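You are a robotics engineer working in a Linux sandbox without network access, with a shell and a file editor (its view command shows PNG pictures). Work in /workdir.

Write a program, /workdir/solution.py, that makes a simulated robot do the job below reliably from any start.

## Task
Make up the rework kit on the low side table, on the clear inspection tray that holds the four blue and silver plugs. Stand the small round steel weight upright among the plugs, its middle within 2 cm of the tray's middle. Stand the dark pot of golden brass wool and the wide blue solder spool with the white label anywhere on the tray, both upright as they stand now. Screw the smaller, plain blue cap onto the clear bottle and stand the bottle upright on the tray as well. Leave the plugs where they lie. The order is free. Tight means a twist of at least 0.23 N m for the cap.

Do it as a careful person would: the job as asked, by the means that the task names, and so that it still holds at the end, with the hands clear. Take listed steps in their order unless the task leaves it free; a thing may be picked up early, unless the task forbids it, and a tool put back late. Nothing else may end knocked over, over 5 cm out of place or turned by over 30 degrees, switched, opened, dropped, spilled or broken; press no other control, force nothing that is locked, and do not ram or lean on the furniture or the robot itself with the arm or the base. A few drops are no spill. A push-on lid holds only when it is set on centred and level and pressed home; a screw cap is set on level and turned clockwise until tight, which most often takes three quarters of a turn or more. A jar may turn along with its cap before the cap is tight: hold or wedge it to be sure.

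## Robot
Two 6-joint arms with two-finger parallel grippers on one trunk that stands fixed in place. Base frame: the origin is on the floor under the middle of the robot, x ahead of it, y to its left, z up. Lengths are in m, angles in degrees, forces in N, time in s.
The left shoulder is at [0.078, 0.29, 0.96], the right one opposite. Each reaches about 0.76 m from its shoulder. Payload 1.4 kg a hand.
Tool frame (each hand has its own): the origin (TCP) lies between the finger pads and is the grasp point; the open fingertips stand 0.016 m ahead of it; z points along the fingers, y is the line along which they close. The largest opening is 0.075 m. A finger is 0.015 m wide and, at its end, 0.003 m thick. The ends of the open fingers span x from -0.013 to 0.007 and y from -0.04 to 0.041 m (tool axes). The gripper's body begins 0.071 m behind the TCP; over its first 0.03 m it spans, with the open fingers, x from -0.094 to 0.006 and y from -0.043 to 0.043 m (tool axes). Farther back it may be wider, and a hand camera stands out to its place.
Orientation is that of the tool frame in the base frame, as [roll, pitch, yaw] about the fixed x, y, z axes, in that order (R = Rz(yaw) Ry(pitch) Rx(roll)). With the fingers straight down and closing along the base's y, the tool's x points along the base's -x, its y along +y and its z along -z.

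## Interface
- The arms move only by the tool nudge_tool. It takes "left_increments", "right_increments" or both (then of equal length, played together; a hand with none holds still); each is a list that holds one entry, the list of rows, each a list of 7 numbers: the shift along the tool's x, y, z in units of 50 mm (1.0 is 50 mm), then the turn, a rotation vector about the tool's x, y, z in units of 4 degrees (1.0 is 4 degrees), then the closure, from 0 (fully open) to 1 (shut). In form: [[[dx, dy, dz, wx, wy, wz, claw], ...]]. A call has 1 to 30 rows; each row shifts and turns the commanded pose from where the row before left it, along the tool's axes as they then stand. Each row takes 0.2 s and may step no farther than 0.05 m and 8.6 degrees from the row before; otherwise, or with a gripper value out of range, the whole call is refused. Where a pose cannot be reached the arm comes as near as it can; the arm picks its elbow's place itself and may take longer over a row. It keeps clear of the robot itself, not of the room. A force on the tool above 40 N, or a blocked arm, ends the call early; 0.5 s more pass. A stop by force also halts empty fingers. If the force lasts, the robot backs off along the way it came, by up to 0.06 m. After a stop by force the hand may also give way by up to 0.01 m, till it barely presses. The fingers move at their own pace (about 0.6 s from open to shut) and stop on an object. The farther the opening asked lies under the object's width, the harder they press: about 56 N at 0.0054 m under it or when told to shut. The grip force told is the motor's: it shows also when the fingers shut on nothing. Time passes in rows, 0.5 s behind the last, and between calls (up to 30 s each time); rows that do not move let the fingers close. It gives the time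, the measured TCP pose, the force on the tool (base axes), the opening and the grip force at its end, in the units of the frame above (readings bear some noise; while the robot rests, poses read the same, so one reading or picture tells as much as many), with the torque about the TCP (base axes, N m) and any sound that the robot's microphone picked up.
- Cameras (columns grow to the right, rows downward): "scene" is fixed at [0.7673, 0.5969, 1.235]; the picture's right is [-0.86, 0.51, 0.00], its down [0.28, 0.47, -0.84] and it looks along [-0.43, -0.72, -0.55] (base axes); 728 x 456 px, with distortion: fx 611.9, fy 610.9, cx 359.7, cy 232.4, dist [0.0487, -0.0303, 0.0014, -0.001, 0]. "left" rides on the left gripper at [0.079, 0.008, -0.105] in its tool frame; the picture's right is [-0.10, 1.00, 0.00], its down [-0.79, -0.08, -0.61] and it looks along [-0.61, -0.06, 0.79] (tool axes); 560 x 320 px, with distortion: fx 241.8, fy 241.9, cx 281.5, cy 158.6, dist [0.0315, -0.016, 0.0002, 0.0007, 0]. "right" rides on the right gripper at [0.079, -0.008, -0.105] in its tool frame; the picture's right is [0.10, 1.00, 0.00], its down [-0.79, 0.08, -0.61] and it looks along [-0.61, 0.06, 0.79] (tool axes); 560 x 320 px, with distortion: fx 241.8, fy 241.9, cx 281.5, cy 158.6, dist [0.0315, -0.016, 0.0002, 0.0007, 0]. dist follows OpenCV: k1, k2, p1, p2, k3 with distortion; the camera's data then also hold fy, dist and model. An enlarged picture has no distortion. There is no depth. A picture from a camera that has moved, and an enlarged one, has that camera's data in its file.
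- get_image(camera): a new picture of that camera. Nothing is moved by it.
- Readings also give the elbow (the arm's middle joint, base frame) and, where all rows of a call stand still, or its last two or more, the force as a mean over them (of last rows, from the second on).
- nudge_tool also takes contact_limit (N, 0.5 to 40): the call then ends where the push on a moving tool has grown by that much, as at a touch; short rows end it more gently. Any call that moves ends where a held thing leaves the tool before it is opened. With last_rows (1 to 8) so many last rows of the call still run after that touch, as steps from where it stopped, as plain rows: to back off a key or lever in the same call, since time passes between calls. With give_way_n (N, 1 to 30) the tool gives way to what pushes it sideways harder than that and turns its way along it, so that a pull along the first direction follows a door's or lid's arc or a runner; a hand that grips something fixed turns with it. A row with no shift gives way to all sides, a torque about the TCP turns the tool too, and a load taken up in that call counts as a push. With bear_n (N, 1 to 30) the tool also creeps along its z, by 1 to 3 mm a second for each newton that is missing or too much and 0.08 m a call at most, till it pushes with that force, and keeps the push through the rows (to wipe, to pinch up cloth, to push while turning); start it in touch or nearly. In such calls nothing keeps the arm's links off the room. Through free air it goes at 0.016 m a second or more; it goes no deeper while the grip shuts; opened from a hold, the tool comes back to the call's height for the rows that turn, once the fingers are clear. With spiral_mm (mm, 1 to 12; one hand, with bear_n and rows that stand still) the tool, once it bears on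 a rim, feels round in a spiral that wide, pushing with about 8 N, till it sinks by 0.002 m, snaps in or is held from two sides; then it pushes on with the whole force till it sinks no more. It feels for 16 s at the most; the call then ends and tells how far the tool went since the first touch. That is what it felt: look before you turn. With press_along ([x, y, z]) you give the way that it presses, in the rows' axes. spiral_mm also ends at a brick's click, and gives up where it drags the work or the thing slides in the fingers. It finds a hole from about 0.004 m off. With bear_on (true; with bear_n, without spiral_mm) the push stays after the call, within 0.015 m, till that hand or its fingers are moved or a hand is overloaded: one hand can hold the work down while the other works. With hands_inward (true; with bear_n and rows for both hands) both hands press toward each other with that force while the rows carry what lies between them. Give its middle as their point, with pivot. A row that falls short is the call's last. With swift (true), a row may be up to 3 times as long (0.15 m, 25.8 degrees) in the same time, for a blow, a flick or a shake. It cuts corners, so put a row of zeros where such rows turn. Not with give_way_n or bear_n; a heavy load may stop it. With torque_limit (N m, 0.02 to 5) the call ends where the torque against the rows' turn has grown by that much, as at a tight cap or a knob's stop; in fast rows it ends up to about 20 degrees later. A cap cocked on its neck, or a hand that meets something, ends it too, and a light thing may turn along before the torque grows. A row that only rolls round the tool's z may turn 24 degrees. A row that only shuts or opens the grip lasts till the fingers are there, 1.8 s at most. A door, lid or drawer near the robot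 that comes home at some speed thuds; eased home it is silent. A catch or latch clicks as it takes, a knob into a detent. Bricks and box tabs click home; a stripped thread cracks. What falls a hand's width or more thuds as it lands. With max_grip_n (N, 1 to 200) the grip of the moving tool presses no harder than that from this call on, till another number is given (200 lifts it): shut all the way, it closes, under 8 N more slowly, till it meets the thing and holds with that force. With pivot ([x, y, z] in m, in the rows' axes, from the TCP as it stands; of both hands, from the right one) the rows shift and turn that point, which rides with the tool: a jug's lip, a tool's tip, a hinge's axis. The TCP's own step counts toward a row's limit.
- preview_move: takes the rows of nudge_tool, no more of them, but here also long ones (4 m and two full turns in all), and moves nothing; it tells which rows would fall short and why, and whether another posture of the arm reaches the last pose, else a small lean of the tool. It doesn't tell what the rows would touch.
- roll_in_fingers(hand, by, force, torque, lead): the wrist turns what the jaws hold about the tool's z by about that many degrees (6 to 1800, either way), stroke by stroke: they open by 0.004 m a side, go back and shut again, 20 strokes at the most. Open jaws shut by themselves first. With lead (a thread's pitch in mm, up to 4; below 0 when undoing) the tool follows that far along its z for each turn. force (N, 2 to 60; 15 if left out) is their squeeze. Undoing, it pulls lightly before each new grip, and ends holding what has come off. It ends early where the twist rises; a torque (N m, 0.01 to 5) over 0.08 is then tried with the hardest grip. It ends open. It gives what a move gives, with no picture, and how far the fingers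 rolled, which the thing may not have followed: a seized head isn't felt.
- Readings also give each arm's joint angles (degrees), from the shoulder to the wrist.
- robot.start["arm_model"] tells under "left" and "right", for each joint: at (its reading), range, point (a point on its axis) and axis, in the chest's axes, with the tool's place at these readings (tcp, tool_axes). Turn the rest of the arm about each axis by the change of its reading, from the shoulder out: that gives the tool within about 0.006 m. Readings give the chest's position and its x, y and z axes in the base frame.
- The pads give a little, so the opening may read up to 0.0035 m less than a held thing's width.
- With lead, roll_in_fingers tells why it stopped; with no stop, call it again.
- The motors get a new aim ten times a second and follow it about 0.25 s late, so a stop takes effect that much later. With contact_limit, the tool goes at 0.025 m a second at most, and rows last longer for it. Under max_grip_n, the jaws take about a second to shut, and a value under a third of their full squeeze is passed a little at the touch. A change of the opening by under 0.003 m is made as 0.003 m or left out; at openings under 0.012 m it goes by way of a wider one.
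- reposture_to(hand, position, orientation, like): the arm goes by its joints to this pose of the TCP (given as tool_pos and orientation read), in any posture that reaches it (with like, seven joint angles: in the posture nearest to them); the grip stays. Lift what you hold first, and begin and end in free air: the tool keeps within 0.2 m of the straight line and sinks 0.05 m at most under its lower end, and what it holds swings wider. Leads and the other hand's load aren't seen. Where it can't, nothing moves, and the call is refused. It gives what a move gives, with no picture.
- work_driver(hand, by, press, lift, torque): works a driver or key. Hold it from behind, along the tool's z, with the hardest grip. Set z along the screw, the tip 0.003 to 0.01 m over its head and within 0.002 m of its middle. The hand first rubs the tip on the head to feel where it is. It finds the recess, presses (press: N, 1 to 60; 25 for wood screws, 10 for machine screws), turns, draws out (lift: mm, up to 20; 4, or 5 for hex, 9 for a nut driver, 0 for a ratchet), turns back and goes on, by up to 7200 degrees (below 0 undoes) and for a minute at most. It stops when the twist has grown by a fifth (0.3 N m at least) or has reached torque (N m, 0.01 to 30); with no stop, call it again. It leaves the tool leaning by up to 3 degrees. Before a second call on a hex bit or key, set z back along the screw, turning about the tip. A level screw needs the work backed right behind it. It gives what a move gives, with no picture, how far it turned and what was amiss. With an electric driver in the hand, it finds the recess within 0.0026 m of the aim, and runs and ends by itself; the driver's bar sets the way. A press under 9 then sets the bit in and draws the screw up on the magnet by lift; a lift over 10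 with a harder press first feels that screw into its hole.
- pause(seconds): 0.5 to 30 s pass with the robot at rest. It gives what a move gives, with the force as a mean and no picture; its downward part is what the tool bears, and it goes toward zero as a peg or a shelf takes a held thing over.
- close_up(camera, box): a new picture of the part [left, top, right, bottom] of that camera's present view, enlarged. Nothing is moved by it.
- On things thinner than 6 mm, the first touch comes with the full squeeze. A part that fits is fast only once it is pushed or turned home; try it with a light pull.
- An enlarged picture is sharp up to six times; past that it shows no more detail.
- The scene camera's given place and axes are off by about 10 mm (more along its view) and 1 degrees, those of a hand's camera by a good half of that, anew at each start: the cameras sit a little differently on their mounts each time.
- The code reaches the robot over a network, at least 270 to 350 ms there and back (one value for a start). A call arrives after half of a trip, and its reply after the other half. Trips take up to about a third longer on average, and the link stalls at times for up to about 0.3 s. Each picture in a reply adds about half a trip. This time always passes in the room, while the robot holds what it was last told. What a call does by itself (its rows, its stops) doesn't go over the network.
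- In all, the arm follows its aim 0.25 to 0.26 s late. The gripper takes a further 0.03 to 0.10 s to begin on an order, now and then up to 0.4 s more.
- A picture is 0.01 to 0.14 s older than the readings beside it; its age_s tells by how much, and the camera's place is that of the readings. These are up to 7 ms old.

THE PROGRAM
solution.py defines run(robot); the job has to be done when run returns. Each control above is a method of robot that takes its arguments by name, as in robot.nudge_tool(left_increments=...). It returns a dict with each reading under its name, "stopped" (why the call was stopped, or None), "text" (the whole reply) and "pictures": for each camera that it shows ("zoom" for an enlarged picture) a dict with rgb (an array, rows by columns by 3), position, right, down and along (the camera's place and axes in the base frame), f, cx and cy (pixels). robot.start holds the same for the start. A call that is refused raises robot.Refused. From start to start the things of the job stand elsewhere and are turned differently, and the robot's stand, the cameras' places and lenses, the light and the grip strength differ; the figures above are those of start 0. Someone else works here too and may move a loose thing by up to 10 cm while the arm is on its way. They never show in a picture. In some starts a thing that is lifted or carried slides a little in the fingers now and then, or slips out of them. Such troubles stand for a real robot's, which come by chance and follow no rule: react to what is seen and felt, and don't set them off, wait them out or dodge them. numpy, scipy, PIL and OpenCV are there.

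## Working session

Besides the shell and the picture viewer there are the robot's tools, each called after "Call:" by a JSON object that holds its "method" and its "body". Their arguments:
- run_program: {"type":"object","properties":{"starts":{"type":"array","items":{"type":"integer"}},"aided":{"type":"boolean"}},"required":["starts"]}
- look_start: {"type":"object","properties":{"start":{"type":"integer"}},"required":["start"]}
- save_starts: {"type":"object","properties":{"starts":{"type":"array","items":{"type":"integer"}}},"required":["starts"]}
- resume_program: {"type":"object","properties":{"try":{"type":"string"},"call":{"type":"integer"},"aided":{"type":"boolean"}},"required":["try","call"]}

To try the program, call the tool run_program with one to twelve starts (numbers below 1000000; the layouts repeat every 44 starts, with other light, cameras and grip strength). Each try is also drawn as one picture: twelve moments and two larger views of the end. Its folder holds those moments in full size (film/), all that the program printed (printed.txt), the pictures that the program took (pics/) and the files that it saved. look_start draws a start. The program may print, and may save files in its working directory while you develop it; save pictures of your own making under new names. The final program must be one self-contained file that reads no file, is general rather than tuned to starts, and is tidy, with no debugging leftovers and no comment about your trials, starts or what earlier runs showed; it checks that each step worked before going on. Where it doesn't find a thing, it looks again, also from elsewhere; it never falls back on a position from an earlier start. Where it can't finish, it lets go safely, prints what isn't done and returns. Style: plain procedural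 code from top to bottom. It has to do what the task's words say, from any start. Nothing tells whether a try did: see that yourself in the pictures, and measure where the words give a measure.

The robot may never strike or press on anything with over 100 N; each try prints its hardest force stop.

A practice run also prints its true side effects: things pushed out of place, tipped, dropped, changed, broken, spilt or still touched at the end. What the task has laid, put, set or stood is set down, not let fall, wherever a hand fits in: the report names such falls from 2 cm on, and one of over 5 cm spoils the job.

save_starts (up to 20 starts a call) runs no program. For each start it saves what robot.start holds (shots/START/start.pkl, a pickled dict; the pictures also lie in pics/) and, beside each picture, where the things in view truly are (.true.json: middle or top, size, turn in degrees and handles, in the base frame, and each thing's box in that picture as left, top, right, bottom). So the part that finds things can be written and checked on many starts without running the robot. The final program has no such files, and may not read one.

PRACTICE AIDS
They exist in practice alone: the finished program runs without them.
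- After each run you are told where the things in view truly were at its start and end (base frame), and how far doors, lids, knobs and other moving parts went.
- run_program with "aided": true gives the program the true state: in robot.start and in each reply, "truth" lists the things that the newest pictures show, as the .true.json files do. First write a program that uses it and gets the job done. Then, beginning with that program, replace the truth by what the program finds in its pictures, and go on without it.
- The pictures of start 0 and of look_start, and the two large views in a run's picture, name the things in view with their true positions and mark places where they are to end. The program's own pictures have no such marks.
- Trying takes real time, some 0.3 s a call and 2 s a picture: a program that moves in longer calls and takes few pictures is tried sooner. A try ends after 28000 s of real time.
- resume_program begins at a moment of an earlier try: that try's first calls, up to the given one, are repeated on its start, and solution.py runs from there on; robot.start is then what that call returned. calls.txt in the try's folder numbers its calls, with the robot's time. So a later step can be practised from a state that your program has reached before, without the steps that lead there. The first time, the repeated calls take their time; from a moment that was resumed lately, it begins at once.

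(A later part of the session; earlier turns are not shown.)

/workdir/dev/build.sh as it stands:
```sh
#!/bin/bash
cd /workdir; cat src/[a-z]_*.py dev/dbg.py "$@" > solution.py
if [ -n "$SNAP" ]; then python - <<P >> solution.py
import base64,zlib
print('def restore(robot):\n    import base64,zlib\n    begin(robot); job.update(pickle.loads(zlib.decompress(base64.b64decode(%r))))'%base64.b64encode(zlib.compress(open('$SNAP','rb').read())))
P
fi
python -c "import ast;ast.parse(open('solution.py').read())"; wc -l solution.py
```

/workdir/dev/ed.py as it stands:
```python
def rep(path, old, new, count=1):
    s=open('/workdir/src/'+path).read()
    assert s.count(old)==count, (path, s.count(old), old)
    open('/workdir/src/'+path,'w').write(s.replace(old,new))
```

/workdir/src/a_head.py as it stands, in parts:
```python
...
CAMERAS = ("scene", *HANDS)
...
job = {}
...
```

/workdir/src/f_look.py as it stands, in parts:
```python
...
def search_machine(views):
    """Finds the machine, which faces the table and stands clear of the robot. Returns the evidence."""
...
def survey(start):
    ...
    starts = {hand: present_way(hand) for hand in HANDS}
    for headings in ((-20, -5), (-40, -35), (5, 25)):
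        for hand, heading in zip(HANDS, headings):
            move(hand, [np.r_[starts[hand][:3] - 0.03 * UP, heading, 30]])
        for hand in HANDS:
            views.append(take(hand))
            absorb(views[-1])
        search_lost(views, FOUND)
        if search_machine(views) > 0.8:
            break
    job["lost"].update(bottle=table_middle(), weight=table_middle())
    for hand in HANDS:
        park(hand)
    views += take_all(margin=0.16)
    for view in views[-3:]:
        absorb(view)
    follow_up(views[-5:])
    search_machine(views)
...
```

```bash
cd /workdir && ls runs | tail -14; grep -v "^#.*travel" runs/039_start112/log.txt | grep -n "turn_stroke\|SHORT\|STOP\|twist\|binds\|seat_cap\|touch" | head -80
```

```text
038_start110
038_start111
039_start112
039_start113
039_start114
039_start115
039_start116
039_start117
039_start118
039_start119
039_start120
039_start121
039_start122
039_start123
24:#33 STOP stopped in row 4 (left hand): the held thing left the tool; the commanded pose is now the measured one
38:#71 touch -0.1 8.1 pot est [-28.2 103.7   4.1] true [-27.  105.    4.5] F [-3.9, 1.0, 5.2]
48:#93 STOP stopped in row 6 (left hand): the held thing left the tool; the commanded pose is now the measured one
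62:#127 touch 0.4 7.4 spool est [-100.5   28.2    4.6] true [-101.   31.    4.] F [-0.4, 0.6, -1.0]
76:#160 touch 0.7 8.8 bottle est [ -98.7 -235.     1.2] true [-104. -238.   -0.] F [-3.3, -0.6, 3.8]
89:#186 SHORT left  row 3 (row 3: the arm is stretched; short by 0.003 m and 2.0 degrees)
90:#190 SHORT left  row 1 (row 1: the arm is stretched; short by 0.004 m and 1.0 degrees)
91:#191 SHORT left  row 1 (row 1: the arm is stretched; short by 0.005 m and 1.0 degrees)
92:#192 SHORT left  row 1 (row 1: the arm is stretched; short by 0.004 m and 1.0 degrees)
93:#193 SHORT left  row 1 (row 1: the arm is stretched; short by 0.004 m and 1.0 degrees)
94:#201 touch -5.9 0.0 cap est [ -1.9   3.8 119.5] true [  0.   0. 121.] F [-8.1, 8.7, 0.1]
95:#181-203 seat_cap(left) -> True 5s 
109:#238   turned 0 twist 0.11 -0.07 False
110:#237-238 turn_stroke(right [ 520. -194.  800.  -17.    0.]) -> 60 False 0s 
111:#242   turned 60 twist 0.12 -0.11 False
112:#241-242 turn_stroke(right [ 520. -194.  800.  -18.    0.]) -> 59 False 0s 
113:#248   turned 118 twist 0.05 -0.05 False
114:#247-248 turn_stroke(right [ 520. -194.  800.  -17.    0.]) -> 59 False 0s 
115:#253   turned 177 twist 0.12 -0.05 False
116:#252-253 turn_stroke(right [ 520. -194.  800.  -17.    0.]) -> 59 False 0s 
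117:#259   turned 237 twist 0.12 -0.02 False
118:#258-259 turn_stroke(right [ 520. -194.  800.  -17.    0.]) -> 59 False 0s 
119:#265   turned 296 twist 0.08 -0.05 False
120:#264-265 turn_stroke(right [ 520. -194.  800.  -17.    0.]) -> 59 False 0s 
121:#270   turned 355 twist 0.27 -0.06 False
122:#269-270 turn_stroke(right [ 520. -194.  800.  -17.    0.]) -> 58 False 0s 
123:#276   turned 414 twist 1.70 -1.67 False
124:#275-276 turn_stroke(right [ 520. -194.  800.  -17.    0.]) -> 49 True 0s 
125:#277   turned 463 twist 1.13 -1.40 False
126:#282   turned 463 twist 0.04 -0.02 True
127:#283   turned 463 twist 0.53 -0.40 False
128:#284   turned 463 twist 0.91 -0.71 False
129:#281-284 turn_stroke(right [ 520. -194.  800.  -18.    0.]) -> 2 True 0s 
130:#285   turned 465 twist 0.36 -0.47 False
131:The cap binds at over 0.5 N m after 465 degrees.
132:#286 SHORT right row 1 (row 1: the arm can't take that pose from this posture; short by 0.0 m and 3.0 degrees)
144:#325 touch -0.1 8.5 weight est [ 5.4  4.  10. ] true [ 2. -1. 11.] F [-6.2, -4.4, 4.0]
159:#361 touch -0.8 8.9 capped bottle est [  31.2 -102.4    3. ] true [  26. -105.    4.] F [-2.8, -2.0, 3.3]
160:#362 SHORT right row 1 (row 1: the arm can't take that pose from this posture; short by 0.0 m and 3.0 degrees)
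```

```bash
cd /workdir && grep -l "crack" runs/*/log.txt runs/*/printed.txt 2>/dev/null | head; for f in runs/03*/log.txt; do grep -h "turned .* twist" $f | awk -v f=$f '{v=($5-$6)/2; if(v>m)m=v} END{if(m)printf "%.2f\n", m}'; done | sort -n | tr '\n' ' '; echo; cat runs/039_start112/*.txt | grep -v "^#" | grep -i "side\|hardest\|broken\|cap" | head; ls runs/039_start112 | head -40
```

```text
0.08 0.12 0.53 0.59 0.60 0.60 0.61 0.67 0.69 0.70 0.74 0.74 0.75 0.76 0.77 0.78 0.78 0.78 0.79 0.80 0.80 0.82 0.82 0.83 0.83 0.83 0.83 0.83 0.84 0.84 0.85 0.86 0.86 0.86 0.87 0.88 0.88 0.88 0.89 0.89 0.89 0.89 0.89 0.89 0.91 0.91 0.91 0.91 0.92 0.92 0.92 0.93 0.93 0.93 0.94 0.94 0.94 0.96 0.96 0.96 0.97 1.00 1.01 1.69 
The cap binds at over 0.5 N m after 465 degrees.
The cap binds at over 0.5 N m after 465 degrees.
3 left +cap:0.86/1.0 +spo:0.86/0.8 +pot:0.89/1.0 +tra:0.82/0.9
4 right +cap:0.41/0.3 +spo:0.87/1.0 +pot:0.92/0.7 +tra:0.78/0.9
7 scene +cap:0.82/1.0 +spo:0.87/1.0 +pot:0.92/0.9 +tra:0.87/0.8
8 left +cap:0.85/1.0 +spo:0.88/0.8 +pot:0.89/1.0 +tra:0.79/0.7
9 right +cap:0.88/1.0 +spo:0.87/1.0 +pot:0.90/1.0 +tra:0.73/0.9
13 scene +cap:0.86/1.0 +spo:0.90/1.0 +pot:0.92/0.9 -wei:-0.03/1.0 +bot:0.79/1.0 +tra:0.86/0.8
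14 left +cap:0.83/1.0 +spo:0.63/0.8 +pot:0.60/1.0 -wei:0.09/1.0 +bot:0.22/0.4 -tra:0.29/0.2
15 right +cap:0.89/1.0 +spo:0.87/1.0 +pot:0.91/1.0 -wei:0.03/1.0 +bot:0.64/0.7 +tra:0.78/0.9
calls.txt
end.pkl
film
film.png
log.txt
pics
printed.txt
s101.pkl
s133.pkl
s167.pkl
s209.pkl
s21.pkl
s297.pkl
s333.pkl
s369.pkl
s42.pkl
s77.pkl
scores.txt
solution.py
survey.pkl
views.pkl
```

```bash
cd /workdir && grep -n "touch\|set_down\|review" runs/039_start115/log.txt | grep -B3 -A8 "touch 2[0-9]"
```

```text
23:#28-31 review() -> True s:bcpst l:bcpst r:bcpst 1s cap[14  3  0] spo[14  3  0] pot[14  2  0] bot[14  3  0] tra[12  2  0]
37:#55-58 review() -> True s:bcpstw l:bcpstw r:bcpstw 1s cap[14  4  0] spo[13  3  0] pot[13  3  0] wei[14  2  0] bot[14  3  0] tra[11  2  0]
42:#65-68 review() -> True s:bcpstw l:tw r:bcpst 1s cap[14  4  0] spo[13  3  0] pot[13  3  0] wei[13  4 -3] bot[14  3  0] tra[11  3  0]
44:#76 touch 21.1 26.9 weight est [11.1 -7.  31. ] true [-12.   3.  14.] F [-10.5, 4.1, 1.3]
45:#77-80 review() -> True s:bcpstw l:tw r:bcpst 1s cap[14  4  0] spo[13  3  0] pot[13  3  0] wei[12  3 -3] bot[14  3  0] tra[11  3  0]
47:#83 touch 26.0 0.0 weight est [ 2.1 -0.9 36. ] true [ 2. -3. 33.] F [1.2, -1.6, -3.2]
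48:#84-87 review() -> True s:bcpst l:tw r:bcpst 1s cap[14  4  0] spo[13  3  0] pot[13  3  0] wei[20  0 -2] bot[14  3  0] tra[11  3  0]
49:#101 touch -2.2 6.6 weight est [ 2.7 -1.5  7.7] true [-3.  0. 11.] F [-9.2, 4.4, 4.2]
50:#64-103 set_down(left weight tray) -> True 6s 
53:#106-109 review() -> True s:bcpstw l:bcpstw r:bcpstw 1s cap[14  4  0] spo[13  3  0] pot[13  3  0] wei[12  2  0] bot[14  3  0] tra[12  2  0]
57:#111-114 review() -> True s:bcpstw l:cpstw r:bcpstw 1s cap[14  4  0] spo[13  3  0] pot[13  3  0] wei[12  2  0] bot[14  3  0] tra[11  3  0]
62:#121-124 review() -> True s:bcpstw l:ptw r:bcpstw 1s cap[14  3  0] spo[13  3  0] pot[15  1  1] wei[12  2  0] bot[14  3  0] tra[12  2  0]
64:#133 touch -1.9 6.7 pot est [-31.8 104.4   2.2] true [-35.  107.    4.5] F [1.3, 0.2, -1.7]
65:#120-135 set_down(left pot tray) -> True 3s 
```

```bash
cd /workdir && sed -n 38,52p runs/039_start115/log.txt | cut -c1-220; sed -n 66,104p runs/039_start115/calls.txt | cut -c1-260; cat runs/039_start115/printed.txt
```

```text
#53-58 come_over(left weight [435. 175. 682. -19.  51.]) -> [22.  0.] 1s 
#58-62 go_in(left weight [  0.   0.  23. -19.  51.]) -> True 0s 
#53-64 take_up(left weight [435. 175. 682. -19.  51.]) -> True 2s 
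#64-65 travel(left [671.  -4. 734. -27.  53.]) -> True 2s 
#65-68 review() -> True s:bcpstw l:tw r:bcpst 1s cap[14  4  0] spo[13  3  0] pot[13  3  0] wei[13  4 -3] bot[14  3  0] tra[11  3  0]
#68-68 find_lost() -> True 0s 
#76 touch 21.1 26.9 weight est [11.1 -7.  31. ] true [-12.   3.  14.] F [-10.5, 4.1, 1.3]
#77-80 review() -> True s:bcpstw l:tw r:bcpst 1s cap[14  4  0] spo[13  3  0] pot[13  3  0] wei[12  3 -3] bot[14  3  0] tra[11  3  0]
#83 SHORT left  row 1 (row 1: the arm is stretched; short by 0.007 m and 1.0 degrees)
#83 touch 26.0 0.0 weight est [ 2.1 -0.9 36. ] true [ 2. -3. 33.] F [1.2, -1.6, -3.2]
#84-87 review() -> True s:bcpst l:tw r:bcpst 1s cap[14  4  0] spo[13  3  0] pot[13  3  0] wei[20  0 -2] bot[14  3  0] tra[11  3  0]
#101 touch -2.2 6.6 weight est [ 2.7 -1.5  7.7] true [-3.  0. 11.] F [-9.2, 4.4, 4.2]
#64-103 set_down(left weight tray) -> True 6s 
#53-103 do_step(weight) -> True 8s 
#103-105 travel(left [224. 343. 910. -50.  28.]) -> True 1s 
66 211.0 s close_up
67 211.5 s close_up
68 212.1 s close_up
69 214.5 s nudge_tool
70 214.9 s close_up
71 216.6 s nudge_tool
72 217.0 s close_up
73 218.6 s nudge_tool
74 219.7 s nudge_tool
75 220.9 s nudge_tool
76 221.9 s nudge_tool
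77 223.9 s nudge_tool
78 224.2 s close_up
79 224.8 s close_up
80 225.3 s close_up
81 228.2 s nudge_tool
82 228.5 s close_up
83 230.0 s nudge_tool
84 231.4 s nudge_tool
85 231.8 s close_up
86 232.3 s close_up
87 232.9 s close_up
88 235.4 s nudge_tool
89 235.7 s close_up
90 237.2 s nudge_tool
91 238.4 s nudge_tool
92 239.5 s nudge_tool
93 240.5 s nudge_tool
94 241.7 s nudge_tool
95 242.7 s nudge_tool
96 243.8 s nudge_tool
97 245.0 s nudge_tool
98 246.2 s nudge_tool
99 247.2 s nudge_tool
100 248.3 s nudge_tool
101 249.6 s nudge_tool
102 251.1 s nudge_tool
103 253.9 s nudge_tool
104 261.4 s nudge_tool
#25 STOP stopped in row 4 (right hand): the held thing left the tool; the commanded pose is now the measured one
The weight has slipped out of the right hand.
#83 SHORT left  row 1 (row 1: the arm is stretched; short by 0.007 m and 1.0 degrees)
The cap binds at over 0.5 N m after 437 degrees.
#331 SHORT left  row 1 (row 1: the arm is stretched; short by 0.0 m and 4.0 degrees)
The kit is made up.
```

```bash
cd /workdir && cat src/c_body.py
```

```text
# ----------------------------------------------------------------------------------------------
# Clearances
# ----------------------------------------------------------------------------------------------
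JOINT_RANGES = np.array([[-110, -88, ELBOW_BEND, -88, -88, -118], [110, 118, 175, 88, 88, 118]])
JOINT_MARGINS = np.array([5, 5, 10, 6, 6, 7])
AMPLE_ROOM, ARM_SPHERES, GUARD_MARGIN = 2.5, 13, 0.006
STRIP_PAD = np.array([0.005, 0.006, 0.003])

# Corners of a finger: x, y outward of its pad, z.
FINGER_CORNERS = [(0.005, 0.0, 0.016), (-0.008, 0.0, 0.016), (-0.014, 0.0, 0.009), (0.005, 0.003, 0.016),
                  (0.006, 0.0, -0.06), (0.006, 0.024, -0.055), (-0.06, 0.0, -0.06), (-0.06, 0.02, -0.06)]

# A finger flares toward its base: z, x of its back edge, and its thickness.
FINGER_PROFILE = [(0.014, -0.008, 0.003), (0.005, -0.016, 0.004), (-0.005, -0.025, 0.006), (-0.016, -0.035, 0.009),
                  (-0.03, -0.048, 0.014), (-0.045, -0.066, 0.02), (-0.06, -0.092, 0.024)]
FINGER_EDGE = [(-0.024, -0.039, 0.012), (-0.038, -0.054, 0.017), (-0.047, -0.068, 0.02), (-0.052, -0.08, 0.022),
               (-0.057, -0.092, 0.023), (-0.065, -0.092, 0.023)]
FINGER_SPHERES = 8 * len(FINGER_PROFILE) + 4 * len(FINGER_EDGE)


def hand_spheres(opening):
    """Rows of x, y, z and radius that fill the hand, in the tool's frame."""
    finger = [(x, thick / 2, z, thick / 2) for z, back, thick in FINGER_PROFILE
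              for x in np.linspace(back + thick / 2, 0.006 - thick / 2, 4)]
    finger += [(back, y, z, 0.004) for z, back, thick in FINGER_EDGE for y in (0.004, thick - 0.004)]
    rows = [(x, s * (opening / 2 + y), z, r) for s in (-1, 1) for x, y, z, r in finger]
    rows += [(x, y, -0.08, 0.012) for x in (-0.082, -0.056, -0.03, -0.005) for y in (-0.032, 0.0, 0.032)]
    rows += [(-0.089, y, -0.075, 0.005) for y in (-0.039, -0.016, 0.016, 0.039)] + [(-0.083, 0.0, -0.098, 0.013)]
    rows += [(-0.0435, 0.0, z, 0.033) for z in (-0.11, -0.14, -0.17)]
    rows += [(x, 0.0, -0.119, 0.008) for x in (0.0, 0.02, 0.04, 0.06)] + [(0.08, 0.0, -0.124, 0.013)]
    rows += [(x, y, z, r) for x, z, r in ((0.092, -0.117, 0.008), (0.081, -0.108, 0.012)) for y in (-0.012, 0.012)]
    return np.array(rows)


def arm_spheres(hand, positions, axes, opening):
    """Centres (poses by spheres) and radii of spheres that fill an arm and its hand."""
    _, places, directions = posture(hand, positions, axes)
    shoulder, elbow, fourth, wrist = (places[:, j] for j in (1, 2, 3, 4))
    crook = elbow + 0.045 * np.cross(unit(fourth - elbow), directions[:, 2])
    links = [(shoulder + t * (elbow - shoulder), 0.04) for t in (0.25, 0.5, 0.75, 1.0)]
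    links += [(crook + t * (fourth - crook), 0.04) for t in np.linspace(0, 1, 6)]
    links += [((fourth + wrist) / 2, 0.04), (wrist - 0.055 * directions[:, 4], 0.036),
              ((fourth + wrist) / 2 - 0.04 * directions[:, 4], 0.036)]
    rows = hand_spheres(opening)
    centres = positions[:, None] + rows[:, :3] @ axes.transpose(0, 2, 1)
    return (np.concatenate([centres, np.stack([centre for centre, _ in links], 1)], 1),
            np.r_[rows[:, 3], [radius for _, radius in links]])


def block(low, high, margin, origin=np.zeros(3), axes=np.eye(3), is_round=False):
    """An obstacle: a box, or a cylinder along its z, and the margin to keep from it."""
    low, high = np.array(low, float), np.array(high, float)
    return origin + axes @ (low + high) / 2, axes, (high - low) / 2, margin, is_round


def put_machine(origin, axes):
    """Keeps the machine's solid parts (cabinet, channel, reel, end plate, tape) and the space that the rest takes."""
    space = [block(low, high, 0.018, origin, axes) for low, high in (
        ((0.04, -0.32, 0.0), (1.0, 0.32, 1.5)), ((-0.47, 0.165, 1.13), (0.1, 0.26, 1.45)),
        ((-0.15, 0.165, 0.95), (0.1, 0.26, 1.45)))]
    blocks = [block(low, high, 0.018, origin, axes) for low, high in (
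        ((0.0, -0.32, 0.0), (1.0, 0.32, 0.74)), ((-0.018, 0.025, 0.838), (0.1, 0.108, 0.88)))]
    hub = origin + axes @ REEL, axes @ turn([-np.pi / 2, 0, 0])
    blocks += [block((-r, -r, near), (r, r, 0.045), 0.018, *hub, True) for r, near in ((0.105, -0.02), (0.015, -0.09))]
    for a, b, half in [(*END_PLATE, 0.042), *((a, b, TAPE_HALF) for a, b in zip(TAPE, TAPE[1:]))]:
        along = unit(b - a)
        across = unit(np.cross(UP, along))
        frame = axes @ np.column_stack([along, across, np.cross(along, across)])
        size = np.array([np.linalg.norm(b - a), half, 0.0])
        blocks.append(block(-size * [0, 1, 0] - STRIP_PAD, size + STRIP_PAD, 0.013, origin + axes @ a, frame))
    job["machine"] = blocks + space
    job["machine boxes"] = [np.array(column) for column in zip(*blocks)][:3]


def obstacles(ignore):
    """The table, the robot's stand, the machine and the things. Unfound things may stand anywhere."""
    floor = TABLE_TOP + max([0.146 if "bottle" in name else 0.06 for name in job["lost"]], default=0)
    blocks = [block((0.2, -1, 0), (1.5, 1, floor), 0.002), block((-0.13, -0.435, 0.79), (0.16, 0.435, 0.86), 0.012),
              block((-0.1, -0.1, 0), (0.11, 0.1, 0.8), 0.012), block((-0.07, -0.035, 0.8), (0.02, 0.035, 1.6), 0.012)]
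    poses = {name: (place_of(name), axes_of(name)) for name in standing() if name not in ignore}
    poses.update({name: (foot, np.eye(3)) for name, foot in job["imagined"].items()})
    for name, pose in poses.items():
        if name == "tray":
            blocks += [block((x - a, y - b, 0), (x + a, y + b, top), margin, *pose)
                       for x, y, a, b, top, margin in TRAY_PARTS]
        else:
            margin = 0.009 if "bottle" in name else 0.006
            blocks += [block((-r, -r, low), (r, r, high), margin, *pose, True) for r, low, high in DRUMS[name]]
    return blocks + job["machine"]


def load_spheres(name):
    """Spheres, in the tool's frame, that fill a held thing."""
    position, axes = own_pose(name)
    radius, _, top = DRUMS[name][0]
    rows = [(*((radius - 0.004) * n + z * UP), 0.004) for n in level(np.arange(12) * np.pi / 6)
            for z in np.linspace(0.004, top - 0.004, 2 + int(top / 0.04))] + [(0, 0, 0.004, 0.004)]
    return np.array([(*(position + axes @ row[:3]), row[3]) for row in rows])


def sphere_gaps(centres, radii, others, other_radii):
    """The least gap between each pose's spheres and one other set of spheres."""
    gaps, radii = np.full(len(centres), np.inf), radii + np.zeros(centres.shape[:2])
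    near = (abs(centres - np.clip(centres, others.min(0), others.max(0))).max(2) < radii + 0.07).any(1)
    centres, radii, others, other_radii = (np.float32(a) for a in (centres[near], radii[near], others, other_radii))
    square = (centres ** 2).sum(-1)[..., None] + (others ** 2).sum(-1) - 2 * centres @ others.T
    gaps[near] = (np.sqrt(np.maximum(square, 0)) - radii[..., None] - other_radii).min((-1, -2))
    return gaps


def guarded_spheres(hand, positions, axes, opening):
    """The robot keeps its arms apart as they are read. These spheres of one arm must not meet those of the other."""
    centres, radii = arm_spheres(hand, *as_read(hand, positions, axes), opening)
    return centres, radii + np.where(np.arange(len(radii)) < FINGER_SPHERES, -0.009, 0.0065)


def room(hand, ways, opening, ignore=(), extra=0.0, in_transit=False, other_way=None):
    """For each way the tightest clearance, in units of its margin: under 1 it is too tight.

    In transit the hand's load counts too, and so does the other arm, where it is or else at the way given.
    """
    if len(ways) > 1 and ways.size > 5 * 600:
        halves = zip(np.array_split(ways, 2), np.array_split(extra + 0 * ways[..., 0], 2))
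        return np.concatenate([room(hand, half, opening, ignore, more, in_transit, other_way) for half, more in halves])
    positions, axes = pose_of(ways.reshape(-1, 5))
    angles = posture(hand, positions, axes)[0] - np.degrees(joint_errors(hand, positions, axes)[0])
    result = (np.minimum(angles - JOINT_RANGES[0], JOINT_RANGES[1] - angles) / JOINT_MARGINS).min(1)
    chosen = np.flatnonzero(result > 0)
    centres, radii = arm_spheres(hand, positions[chosen], axes[chosen], opening)
    from_base = np.linalg.norm((centres - ARM_BASE[hand])[:, :-ARM_SPHERES, :2], axis=2).min(1)
    result[chosen] = np.minimum(result[chosen], (from_base - 0.075) / 0.02)
    for name in load_of(hand) if in_transit else []:
        rows = load_spheres(name)
        centres = np.hstack([centres, positions[chosen, None] + rows[:, :3] @ axes[chosen].transpose(0, 2, 1)])
        radii = np.r_[radii, rows[:, 3]]
    radii = radii + (extra + 0 * ways[..., 0]).reshape(-1, 1)[chosen]
    ratios = np.full(radii.shape, AMPLE_ROOM)
    for middle, frame, half, margin, is_round in obstacles(ignore):
        reach = abs(frame) @ half + AMPLE_ROOM * margin
        near = abs(centres[..., 2] - middle[2]) < reach[2] + radii
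        over = abs((centres[near] - middle) @ frame)
        over = (np.column_stack([np.hypot(over[:, 0], over[:, 1]), over[:, 2]]) - half[1:]) if is_round else over - half
        gaps = np.linalg.norm(np.maximum(over, 0), axis=1) + np.minimum(over.max(1), 0) - radii[near]
        ratios[near] = np.minimum(ratios[near], gaps / margin)
    result[chosen] = np.minimum(result[chosen], ratios.min(1))
    if in_transit:
        other_pose = pose_of((present_way(other_hand(hand)) if other_way is None else other_way)[None])
        others, other_radii = arm_spheres(other_hand(hand), *other_pose, FULL_OPENING)
        gaps = sphere_gaps(centres, radii, others[0], other_radii)
        result[chosen] = np.minimum(result[chosen], gaps / 0.008)
        near = chosen[gaps < 0.08]
        if len(near):
            others, other_radii = guarded_spheres(other_hand(hand), *other_pose, FULL_OPENING)
            gaps = sphere_gaps(*guarded_spheres(hand, positions[near], axes[near], opening), others[0], other_radii)
            result[near] = np.minimum(result[near], gaps / GUARD_MARGIN)
    return result.reshape(ways.shape[:-1])
```

```bash
cd /workdir && cat src/d_plan.py
```

```text
# ----------------------------------------------------------------------------------------------
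# Planning
# ----------------------------------------------------------------------------------------------
# How a thing is gripped: the height over its foot, its width there, and the height that the open fingers pass over.
GRIPS = {"weight": (0.023, 0.0316, 0.027), "pot": (0.023, 0.055, 0.027), "spool": (0.032, 0.0676, 0.04),
         "cap": (0.021, 0.047, 0.026), "bottle": (0.131, 0.036, 0.136), "capped bottle": (0.134, 0.047, 0.144)}
SQUAT, CAPPING = ("weight", "pot", "spool"), ("bottle", "capped bottle", "cap")
NECK_TOP, CAP_SEAT, SHOULDER, STROKE_HEIGHT, STROKE_OPENING = 0.136, 0.12, 0.104, 0.139, 0.061
TILTS = np.array([-42, -36, 0, 15, 30, 40, 46, 51, 56, 61, 66, 72, 80.0])
SKEWS = np.array([-80, -60, -42, -26, -12, 0, 12, 26, 42, 60, 80.0])
LIFTS = np.array([0.04, 0.031, 0.023, 0.016])
SIDE_GAP, UPRIGHT, LEAST_ROOM = 0.062, 7, 0.4


def opening_for(name):
    return min(GRIPS[name][1] + 0.02, FULL_OPENING)


def clearing_lift(name):
    """How far above its grip the open fingers are clear of a thing."""
    return GRIPS[name][2] - GRIPS[name][0] + 0.018


def ways_at(hand, points, tilts, skews):
    """The ways at each point, tilt and skew from the arm's own bearing."""
    ways = np.zeros((len(points), len(tilts), len(skews), 5))
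    ways[..., :3], ways[..., 4] = points[:, None, None], tilts[:, None]
    ways[..., 3] = bearing(hand, points)[:, None, None] + skews
    return ways


def as_merits(rooms):
    return np.where(rooms > LEAST_ROOM, rooms - 3 * np.maximum(1 - rooms, 0), -np.inf)


def merits_of(hand, ways, opening, ignore, clear):
    """How freely the hand comes to each way and leaves it, upward or sideways. Under 1 it is tight."""
    def more_room(*shifts):
        fine = rooms > LEAST_ROOM
        others = [np.maximum(room(hand, shifted(ways, lift, back)[fine], opening, ignore), least)
                  for lift, back, least in shifts]
        rooms[fine] = np.minimum(rooms[fine], np.max(others, 0))

    rooms = room(hand, ways, opening, ignore)
    more_room((LIFTS[-1], 0, -np.inf))
    more_room((clear + 0.008, 0, -np.inf), (LIFTS[-1], SIDE_GAP, -np.inf))
    more_room((LIFTS[1], 0, 1.0))
    more_room((clear + 0.035, 0, 1.3))
    return as_merits(rooms)


def best_ways(hand, name, feet, ignore, axis=UP):
    """For a thing at each foot, and for each tilt that the hand has with it upright: the best grip's merit and way."""
    along = np.degrees(np.arctan2(axis[1], axis[0])) - bearing(hand, feet[0])
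    skews = SKEWS if axis is UP else np.r_[SKEWS, (along + 90) % 180 - 90]
    points = feet + GRIPS[name][0] * axis
    points[:, 2] = np.maximum(points[:, 2], TABLE_TOP + 0.021)
    ways = ways_at(hand, points, TILTS, skews)
    ahead = level(np.radians(ways[..., 3]))
    ways[..., 4] -= np.degrees(np.arctan2(ahead @ axis, axis[2]))
    askew = abs(np.cross(UP, ahead) @ axis)
    merits = merits_of(hand, ways, opening_for(name), ignore, clearing_lift(name))
    merits -= 4 * askew + abs(skews) / 150 + np.maximum(TILTS, -4 * TILTS)[:, None] / 200
    merits[askew >= 0.14] = -np.inf
    best = merits.argmax(2)[..., None]
    return np.take_along_axis(merits, best, 2)[..., 0], np.take_along_axis(ways, best[..., None], 2)[:, :, 0]


def set_down_merits(hand, name, feet, ignore):
    """By foot and by the tilt of the grip. A squat thing may lean a little as it is set down."""
    merits = best_ways(hand, name, feet, ignore)[0]
    if name in SQUAT:
        leaning = np.where(np.diff(TILTS) < 7, merits[:, 1:] - 0.6, -np.inf)
        merits[:, :-1] = np.maximum(merits[:, :-1], leaning)
    return merits


def grips_on(name):
    """For each hand, the merits and ways of its grips on a thing where it is. Grips that have failed count less."""
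    axis = axes_of(name)[:, 2] if lean_of(name) > UPRIGHT else UP
    grips = {hand: [part[0] for part in best_ways(hand, name, place_of(name)[None], (name,), axis)] for hand in HANDS}
    for hand, tilt in job["failed grips"].get(name, []):
        merits, ways = grips[hand]
        merits -= 0.2 + 0.5 * (abs(ways[:, 4] - tilt) < 3)
    return grips


def plan_carry(name, goals, costs):
    """The best carry to one of the goals, or else to a spot where the thing can be gripped anew.

    Returns the hand, the way to take the thing, and that spot (None if there is no need for one).
    """
    here = grips_on(name)
    there = {hand: set_down_merits(hand, name, goals, (name,)) - costs[:, None] for hand in HANDS}

    def best_carry(ends):
        merits = np.array([np.minimum(here[hand][0], ends[hand]) + (here[hand][0] + ends[hand]) / 10 for hand in HANDS])
        side, end, tilt = np.unravel_index(merits.argmax(), merits.shape)
        return merits.max(), HANDS[side], here[HANDS[side]][1][tilt], end

    merit, hand, way, _ = best_carry(there)
    spots = free_spots(name)
    if merit < 0.5 and len(spots):
        midway = {side: best_ways(side, name, spots, (name,))[0] for side in HANDS}
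        onward = np.max([np.minimum(midway[side], there[side].max(0)).max(1) for side in HANDS], 0)
        detours = 0.8 + np.linalg.norm(spots - place_of(name), axis=1)
        relay = best_carry({side: np.minimum(midway[side], onward[:, None]) - detours[:, None] for side in HANDS})
        if relay[0] > merit:
            return relay[1], relay[2], spots[relay[3]]
    return (hand, way, None) if merit > -np.inf else None


def ways_to_set(hand, name, feet, leans, skews):
    """The ways that stand the held thing at each foot, leaning by so many degrees."""
    foot, axes = own_pose(name)
    ways = ways_at(hand, feet, np.degrees(np.arctan2(-axes[0, 2], -axes[2, 2])) + leans, skews)
    ways[..., :3] -= pose_of(ways)[1] @ foot
    ways[..., 2] += DRUMS[name][0][0] * abs(np.sin(np.radians(leans)))[:, None]
    return ways


def plan_set_down(hand, name, goals, costs):
    """How the held thing can be set down, the best first: the goal's number, the lean and the skew."""
    leans = np.array([0, -3, 3, -6, 6, -10, 10.0] if name in SQUAT else [0, -2, 2.0])
    skews = np.arange(-80, 81, 8.0)
    ignore = ("bottle",) if name == "cap" and goals[0, 2] > TABLE_TOP + SHOULDER else ()
    ways = ways_to_set(hand, name, goals, leans, skews)
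    merits = merits_of(hand, ways, opening_for(name), ignore, clearing_lift(name))
    merits -= abs(skews) / 150 + abs(leans)[:, None] / 8 + costs[:, None, None]
    choices = []
    while merits.max(initial=-np.inf) > -np.inf and len(choices) < 4:
        goal, lean, skew = np.unravel_index(merits.argmax(), merits.shape)
        choices.append((goal, leans[lean], skews[skew]))
        near, alike = np.linalg.norm(goals - goals[goal], axis=1) < 0.04, abs(skews - skews[skew]) < 20
        merits[np.ix_(near, range(len(leans)), alike)] = -np.inf
    return choices


def on_tray(spots):
    return place_of("tray") + spots @ axes_of("tray").T


def table_points():
    """Points known to be over the table: the tray's corners, and where things stand or have stood."""
    corners = on_tray(np.column_stack([QUADRANTS * TRAY_HALF, np.zeros(4)])) if "tray" in job["known"] else []
    return [*corners, *map(place_of, standing()), *job["vacated"]]


def free_spots(name):
    """Free places for a thing beside the tray, inside the span of the points known to be over the table."""
    radius, hull = DRUMS[name][0][0], cv2.convexHull(np.float32(table_points())[:, :2].copy())
    spots = grid(np.array([0.5, 0.0, TABLE_TOP]), 0.4, 0.02)
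    spots = spots[[cv2.pointPolygonTest(hull, spot[:2].tolist(), True) > radius - 0.026 for spot in spots]]
    beside = (abs((spots - place_of("tray")) @ axes_of("tray"))[:, :2] - TRAY_HALF).max(1)
    return spots[has_room(name, spots, 0.02) & (beside > radius + 0.02)]


def bay_spots(name, bay):
    """Free places for a thing in a bay, in the tray's frame, and what each costs."""
    slack = 0.041 - DRUMS[name][0][0]
    shifts = grid(np.zeros(3), slack, slack)
    spots = shifts + [*bay, TRAY_FLOOR]
    free = has_room(name, on_tray(spots), 0.005)
    return spots[free], np.linalg.norm(shifts[free], axis=1) / slack / 3


def tray_spots(name):
    """For each place on the tray that a thing may take: its spots, and what each costs."""
    if name != "weight":
        return {tuple(bay): bay_spots(name, bay) for bay in BAYS}
    shifts = np.vstack([np.zeros(3), *(far * level(np.arange(8) * np.pi / 4) for far in (0.004, 0.008))])
    return {"middle": (shifts + TRAY_CROSS * UP, np.linalg.norm(shifts, axis=1) / 0.008)}


def worth_left(later, taken):
    """How well the things that come later can be set down, when they share out the other places."""
    worths = []
    for name in later:
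        worths.append({})
        likely = TILTS <= (56 if name in SQUAT else 90)
        for place, (spots, costs) in tray_spots(name).items():
            merits = [set_down_merits(hand, name, on_tray(spots[::2]), later)[:, likely] - costs[::2, None]
                      for hand in HANDS if len(spots) and place != taken]
            worths[-1][place] = np.max(merits, initial=-6.0)
    return max(sum(worth[place] for worth, place in zip(worths, share))
               for share in itertools.product(*worths) if len(set(share)) == len(share))


def goal_spots(name, later):
    """A thing's spots in the tray's frame. They cost more where they hinder the things that come later."""
    offers = {place: offer for place, offer in tray_spots(name).items() if len(offer[0])}
    worths = []
    for place, (spots, costs) in offers.items():
        job["imagined"] = {name: on_tray(spots[costs.argmin()])}
        worths.append(worth_left(later, place) if len(offers) > 1 else 0)
    job["imagined"] = {}
    return (np.vstack([np.zeros((0, 3))] + [spots for spots, _ in offers.values()]),
            np.hstack([[]] + [costs + max(worths) - worth for (_, costs), worth in zip(offers.values(), worths)]))


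def holds_on(hand, foot):
    """The ways in which a hand can hold the body of a bottle at this foot, and their merits."""
    heights = np.array([[0.055], [0.065], [0.074], [0.083]])
    ways = shifted(ways_at(hand, foot[None], np.array([68, 72, 76, 80.0]), SKEWS[2:-2])[0], heights, 0.004)
    merits = merits_of(hand, ways, FULL_OPENING, CAPPING, SHOULDER + 0.018 - heights)
    return ways[merits > -np.inf], merits[merits > -np.inf]


def sweeps_on(hand, foot):
    """For each tilt, the ways through which a hand can turn the cap of a bottle at this foot, and their merits."""
    points, skews = (foot + STROKE_HEIGHT * UP)[None], np.arange(110, -111, -10.0)
    for ways in ways_at(hand, points, np.array([0, 15, 30, 42.0]), skews)[0]:
        lifts = (0.0, clearing_lift("capped bottle") + 0.012)
        merits = as_merits(np.min([room(hand, shifted(ways, lift), STROKE_OPENING, CAPPING) for lift in lifts], 0))
        if (merits > -np.inf).sum() > 3:
            yield ways[merits > -np.inf], merits[merits > -np.inf]


def hold_cost(holder, hold):
    """A hold costs more the more it is skewed, and the more it is like one that has been tried."""
    cost = abs(hold[3] - bearing(holder, hold)) / 200
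    for tried in job["tried holds"]:
        near, alike = np.linalg.norm((hold - tried)[:2]) < 0.025, abs(hold - tried)[3:] < [6, 2]
        cost += near * (0.15 + 0.3 * alike[1] + 0.3 * alike.all())
    return cost


def plan_hold(foot):
    """How one hand holds the bottle's body at this foot while the other turns the cap.

    Returns the merit, the hand that turns, the holder's way and the ways at a stroke's start and end.
    """
    best = (-np.inf, None, None, None, None)
    for capper, holder in (HANDS, HANDS[::-1]):
        holds, hold_merits = holds_on(holder, foot)
        if not len(holds):
            continue
        held, held_radii = arm_spheres(holder, *pose_of(holds), 2 * DRUMS["bottle"][0][0])
        guarded, guarded_radii = guarded_spheres(holder, *pose_of(holds), 2 * DRUMS["bottle"][0][0])
        for sweep, merits in sweeps_on(capper, foot):
            true = arm_spheres(capper, *pose_of(sweep), STROKE_OPENING - 0.006)
            read = guarded_spheres(capper, *pose_of(sweep), STROKE_OPENING - 0.006)
            for index, hold in enumerate(holds):
                apart = np.minimum((sphere_gaps(*true, held[index], held_radii) - 0.006) / 0.003,
                                   sphere_gaps(*read, guarded[index], guarded_radii) / GUARD_MARGIN)
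                both = np.minimum(np.minimum(merits, hold_merits[index]), np.where(apart > 0, apart, -np.inf))
                both -= hold_cost(holder, hold) + sweep[0, 4] / 40
                for steps in (3, 4, 6):
                    for first, last in zip(range(len(sweep)), range(steps, len(sweep))):
                        merit = both[first:last + 1].min() + steps / 8
                        if merit > best[0] and sweep[first, 3] - sweep[last, 3] < 10 * steps + 1:
                            best = (merit, capper, hold, sweep[first], sweep[last])
    return best


def capping_merit(name, foot):
    """How well a bottle at this foot can be given its cap, if it has none yet, and have it tightened."""
    merit = plan_hold(foot)[0]
    if name == "bottle" and merit > -np.inf:
        seats = [best_ways(hand, "cap", (foot + CAP_SEAT * UP)[None], CAPPING)[0] for hand in HANDS]
        job["imagined"] = {"bottle": foot}
        picks = [best_ways(hand, "cap", place_of("cap")[None], CAPPING)[0] for hand in HANDS]
        job["imagined"] = {}
        merit = min(merit, 0.4 + max(np.minimum(seats, picks).max(), min(np.max(seats), np.max(picks)) - 1))
    return merit


def capping_spots(name, least):
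    """Free spots where the bottle can be capped with more than this merit, and what each costs."""
    spots = free_spots(name)
    merits = np.array([capping_merit(name, spot) for spot in spots])
    spots, merits = spots[merits > least], merits[merits > least]
    return spots, merits.max(initial=least) - merits + 2 * np.linalg.norm(spots - place_of(name), axis=1)


# A route is checked at these shares of its length: most densely near its ends.
ROUTE_SHARES = (0.3 * np.linspace(0, 2, 44) + 0.7 * (1 - np.cos(np.linspace(0, np.pi, 44)))) / 2


def to_polar(hand, way):
    """A way as the arm's swing, its reach, the height, the skew from the swing, and the tilt."""
    swing, reach = bearing(hand, way), np.linalg.norm((way[:3] - ARM_BASE[hand])[:2])
    return np.array([swing, reach, way[2], (way[3] - swing + 180) % 360 - 180, way[4]])


def from_polar(hand, polar):
    places = ARM_BASE[hand] + polar[..., 1:2] * level(np.radians(polar[..., 0]))
    return np.stack([places[..., 0], places[..., 1], polar[..., 2], polar[..., 0] + polar[..., 3], polar[..., 4]], -1)


def fall_risk(hand, routes):
    """A load is best carried low, and not over the plugs or the other things."""
    risk = np.zeros(routes.shape[:-1])
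    for name in load_of(hand):
        positions, axes = pose_of(routes)
        feet = positions + axes @ own_pose(name)[0]
        risk += 12 * np.maximum(feet[..., 2] - TABLE_TOP - 0.025, 0)
        plugs = on_tray(np.column_stack([PLUG_PLACES, np.zeros(4)]))
        for point in [*plugs, *(place_of(other) for other in standing() if other != "tray")]:
            risk += np.clip((DRUMS[name][0][0] + 0.045 - np.linalg.norm((feet - point)[..., :2], axis=-1)) / 0.02, 0, 2)
    return risk


def plan_route(hand, goal):
    """A clear route of three legs from where the hand is to the goal, as a row of ways, or None."""
    ends = np.array([present_way(hand), goal])
    opening, polar = job["reading"][hand + "_grip_width"], np.array([to_polar(hand, way) for way in ends])
    needed = np.minimum(room(hand, ends, opening, in_transit=True) - 0.1, 1)
    if needed[1] < 0:
        return None
    spread = np.array([8, 0.05, 0.035, 10, 0 if load_of(hand) else 10])
    vias = np.array([np.clip(polar, [-180, 0, z, -180, -90], [180, far, 2, 180, 90])
                     for z in np.arange(0.72, 1.0, 0.03) for far in (1, 0.5, 0.42, 0.34)])
    vias = np.concatenate([vias, [polar[0] + [[1 / 3], [2 / 3]] * (polar[1] - polar[0])]])
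    for attempt in range(14):
        corners = np.concatenate([polar[:1] + 0 * vias[:, :1], vias, polar[1:] + 0 * vias[:, :1]], 1)
        lengths = np.linalg.norm(np.diff(corners, axis=1) * [0.008, 1, 1, 0.003, 0.003], axis=2) + 1e-6
        stations = ROUTE_SHARES[:, None] * lengths.sum(1)[:, None, None]
        shares = np.clip((stations - lengths.cumsum(1)[:, None]) / lengths[:, None] + 1, 0, 1)
        routes = from_polar(hand, polar[0] + shares @ np.diff(corners, axis=1))
        steps = np.linalg.norm(np.diff(routes, axis=1, prepend=routes[:, :1]) * [1, 1, 1, 0.002, 0.002], axis=2)
        gone = steps.cumsum(1)
        left = gone[:, -1:] - gone
        rooms = room(hand, routes, opening, (), np.clip(np.minimum(gone, left) / 5 - 0.003, 0, 0.012), True)
        lack = np.maximum(np.minimum(np.minimum(needed[0] + gone * 5, needed[1] + left * 5), 1) - rooms, 0)
        costs = (steps * (1 + fall_risk(hand, routes))).sum(1) + steps.max(1)
        costs += lack.max(1) + 3 * lack.mean(1) - 0.1 * rooms.mean(1)
        fine = lack.max(1) < 0.05 * attempt + 0.01
        if attempt > 2 * len(load_of(hand)) and fine.any():
            return routes[np.where(fine, costs, np.inf).argmin()]
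        # The next round tries the best routes again, variations of them, and fresh ones.
        best, noise = vias[np.argsort(costs)[:5]], spread * job["random"].standard_normal((40, 2, 5))
        shares = np.sort(job["random"].uniform(-0.2, 1.2, (15, 2, 5)).clip(0, 1), axis=1)
        vias = np.concatenate([best, np.tile(best, (8, 1, 1)) + noise * np.linspace(0.2, 1, 40)[:, None, None],
                               polar[0] + shares * (polar[1] - polar[0]) + noise[:15] + [0, -0.03, 0.03, 0, 0]])
    return None


def table_middle():
    points = [place_of(name) for name in standing()] or [np.array([0.5, 0.0, 0.0])]
    return np.r_[(np.min(points, 0) + np.max(points, 0))[:2] / 2, TABLE_TOP]


def parking_ways(hand, busy):
    """Ways near the shoulder where an idle hand overlooks the table, clear of the other's busy ways, the best first."""
    side = 1 if hand == "left" else -1
    swing, radius, z, aside, tilt = np.array(list(itertools.product(
        range(-45, 31, 15), (0.17, 0.21), (0.91, 0.95, 1.0), (-20, 0, 15, 30), (10, 28)))).T
    ways = from_polar(hand, np.column_stack([side * swing, radius, z, 0 * z, tilt]))
    toward = table_middle() - ways[:, :3]
    ways[:, 3] = np.degrees(np.arctan2(toward[:, 1], toward[:, 0])) + side * aside
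    rooms = np.min([room(hand, ways, FULL_OPENING, (), 0.01, True, way) for way in busy], 0)
    costs = (abs(swing - 15) + abs(aside)) / 60 + 3 * radius + 2 * z - tilt / 30
    ranks = np.argsort(costs - np.minimum(3 * rooms - 2, np.minimum(rooms, 1.6)))
    return ways[ranks[np.sort(np.unique(swing[ranks], return_index=True)[1])]]


def viewing_ways(hand, point):
    """Ways from which the hand's camera has this point in sight, the best first."""
    ways = ways_at(hand, np.tile(point, (4, 1)), np.arange(0, 46, 15.0), SKEWS[2:-2])
    sight = unit(np.array([0.035, 0, 0]) - CAMERA_ON_TOOL)
    distances = np.array([0.26, 0.31, 0.37, 0.44])[:, None, None]
    ways[..., :3] -= (pose_of(ways)[1] @ (CAMERA_ON_TOOL + distances[..., None] * sight)[..., None])[..., 0]
    rooms = room(hand, ways, FULL_OPENING, (), 0.02, True)
    merits = rooms / 4 - 4 * distances - abs(SKEWS[2:-2]) / 200 - ways[..., 4] / 100
    return ways[rooms > 1][np.argsort(-merits[rooms > 1])]
```

```bash
cd /workdir/dev && python - <<'E'
from ed import rep
rep('f_look.py','''        if search_machine(views) > 0.8:
            break''','''        if search_machine(views) > 0.8 and job["aligned"] == set(CAMERAS):
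            break''')
E
cd .. && cp -r src bak/src_0515 && dev/build.sh && cat dev/sum.py
```

```text
2249 solution.py
import sys,re,glob
for d in sorted(glob.glob('/workdir/runs/%s*'%sys.argv[1]),key=lambda s:int(s.split('start')[-1])):
    try: L=open(d+'/log.txt').read().split('\n')
    except: continue
    t=[l for l in L if ' turned ' in l and 'twist' in l]
    best=max(t,key=lambda l:float(l.split()[4])-float(l.split()[5])) if t else ''
    f=lambda k:sum(k in l and ('-> False' in l or '-> None' in l) for l in L)
    print(d.split('/')[-1],'|',best.strip(),'| fails: step',f('do_step'),'over',f('come_over'),'go_in',f('go_in'),'travel',f('travel'),'set',f('set_down'),'seat',f('seat_cap'),'tight',f('tighten'),'| touches',' '.join(l.split()[2] for l in L if ' touch ' in l),'| short',sum('SHORT' in l for l in L),'stop',sum('STOP' in l for l in L))
```

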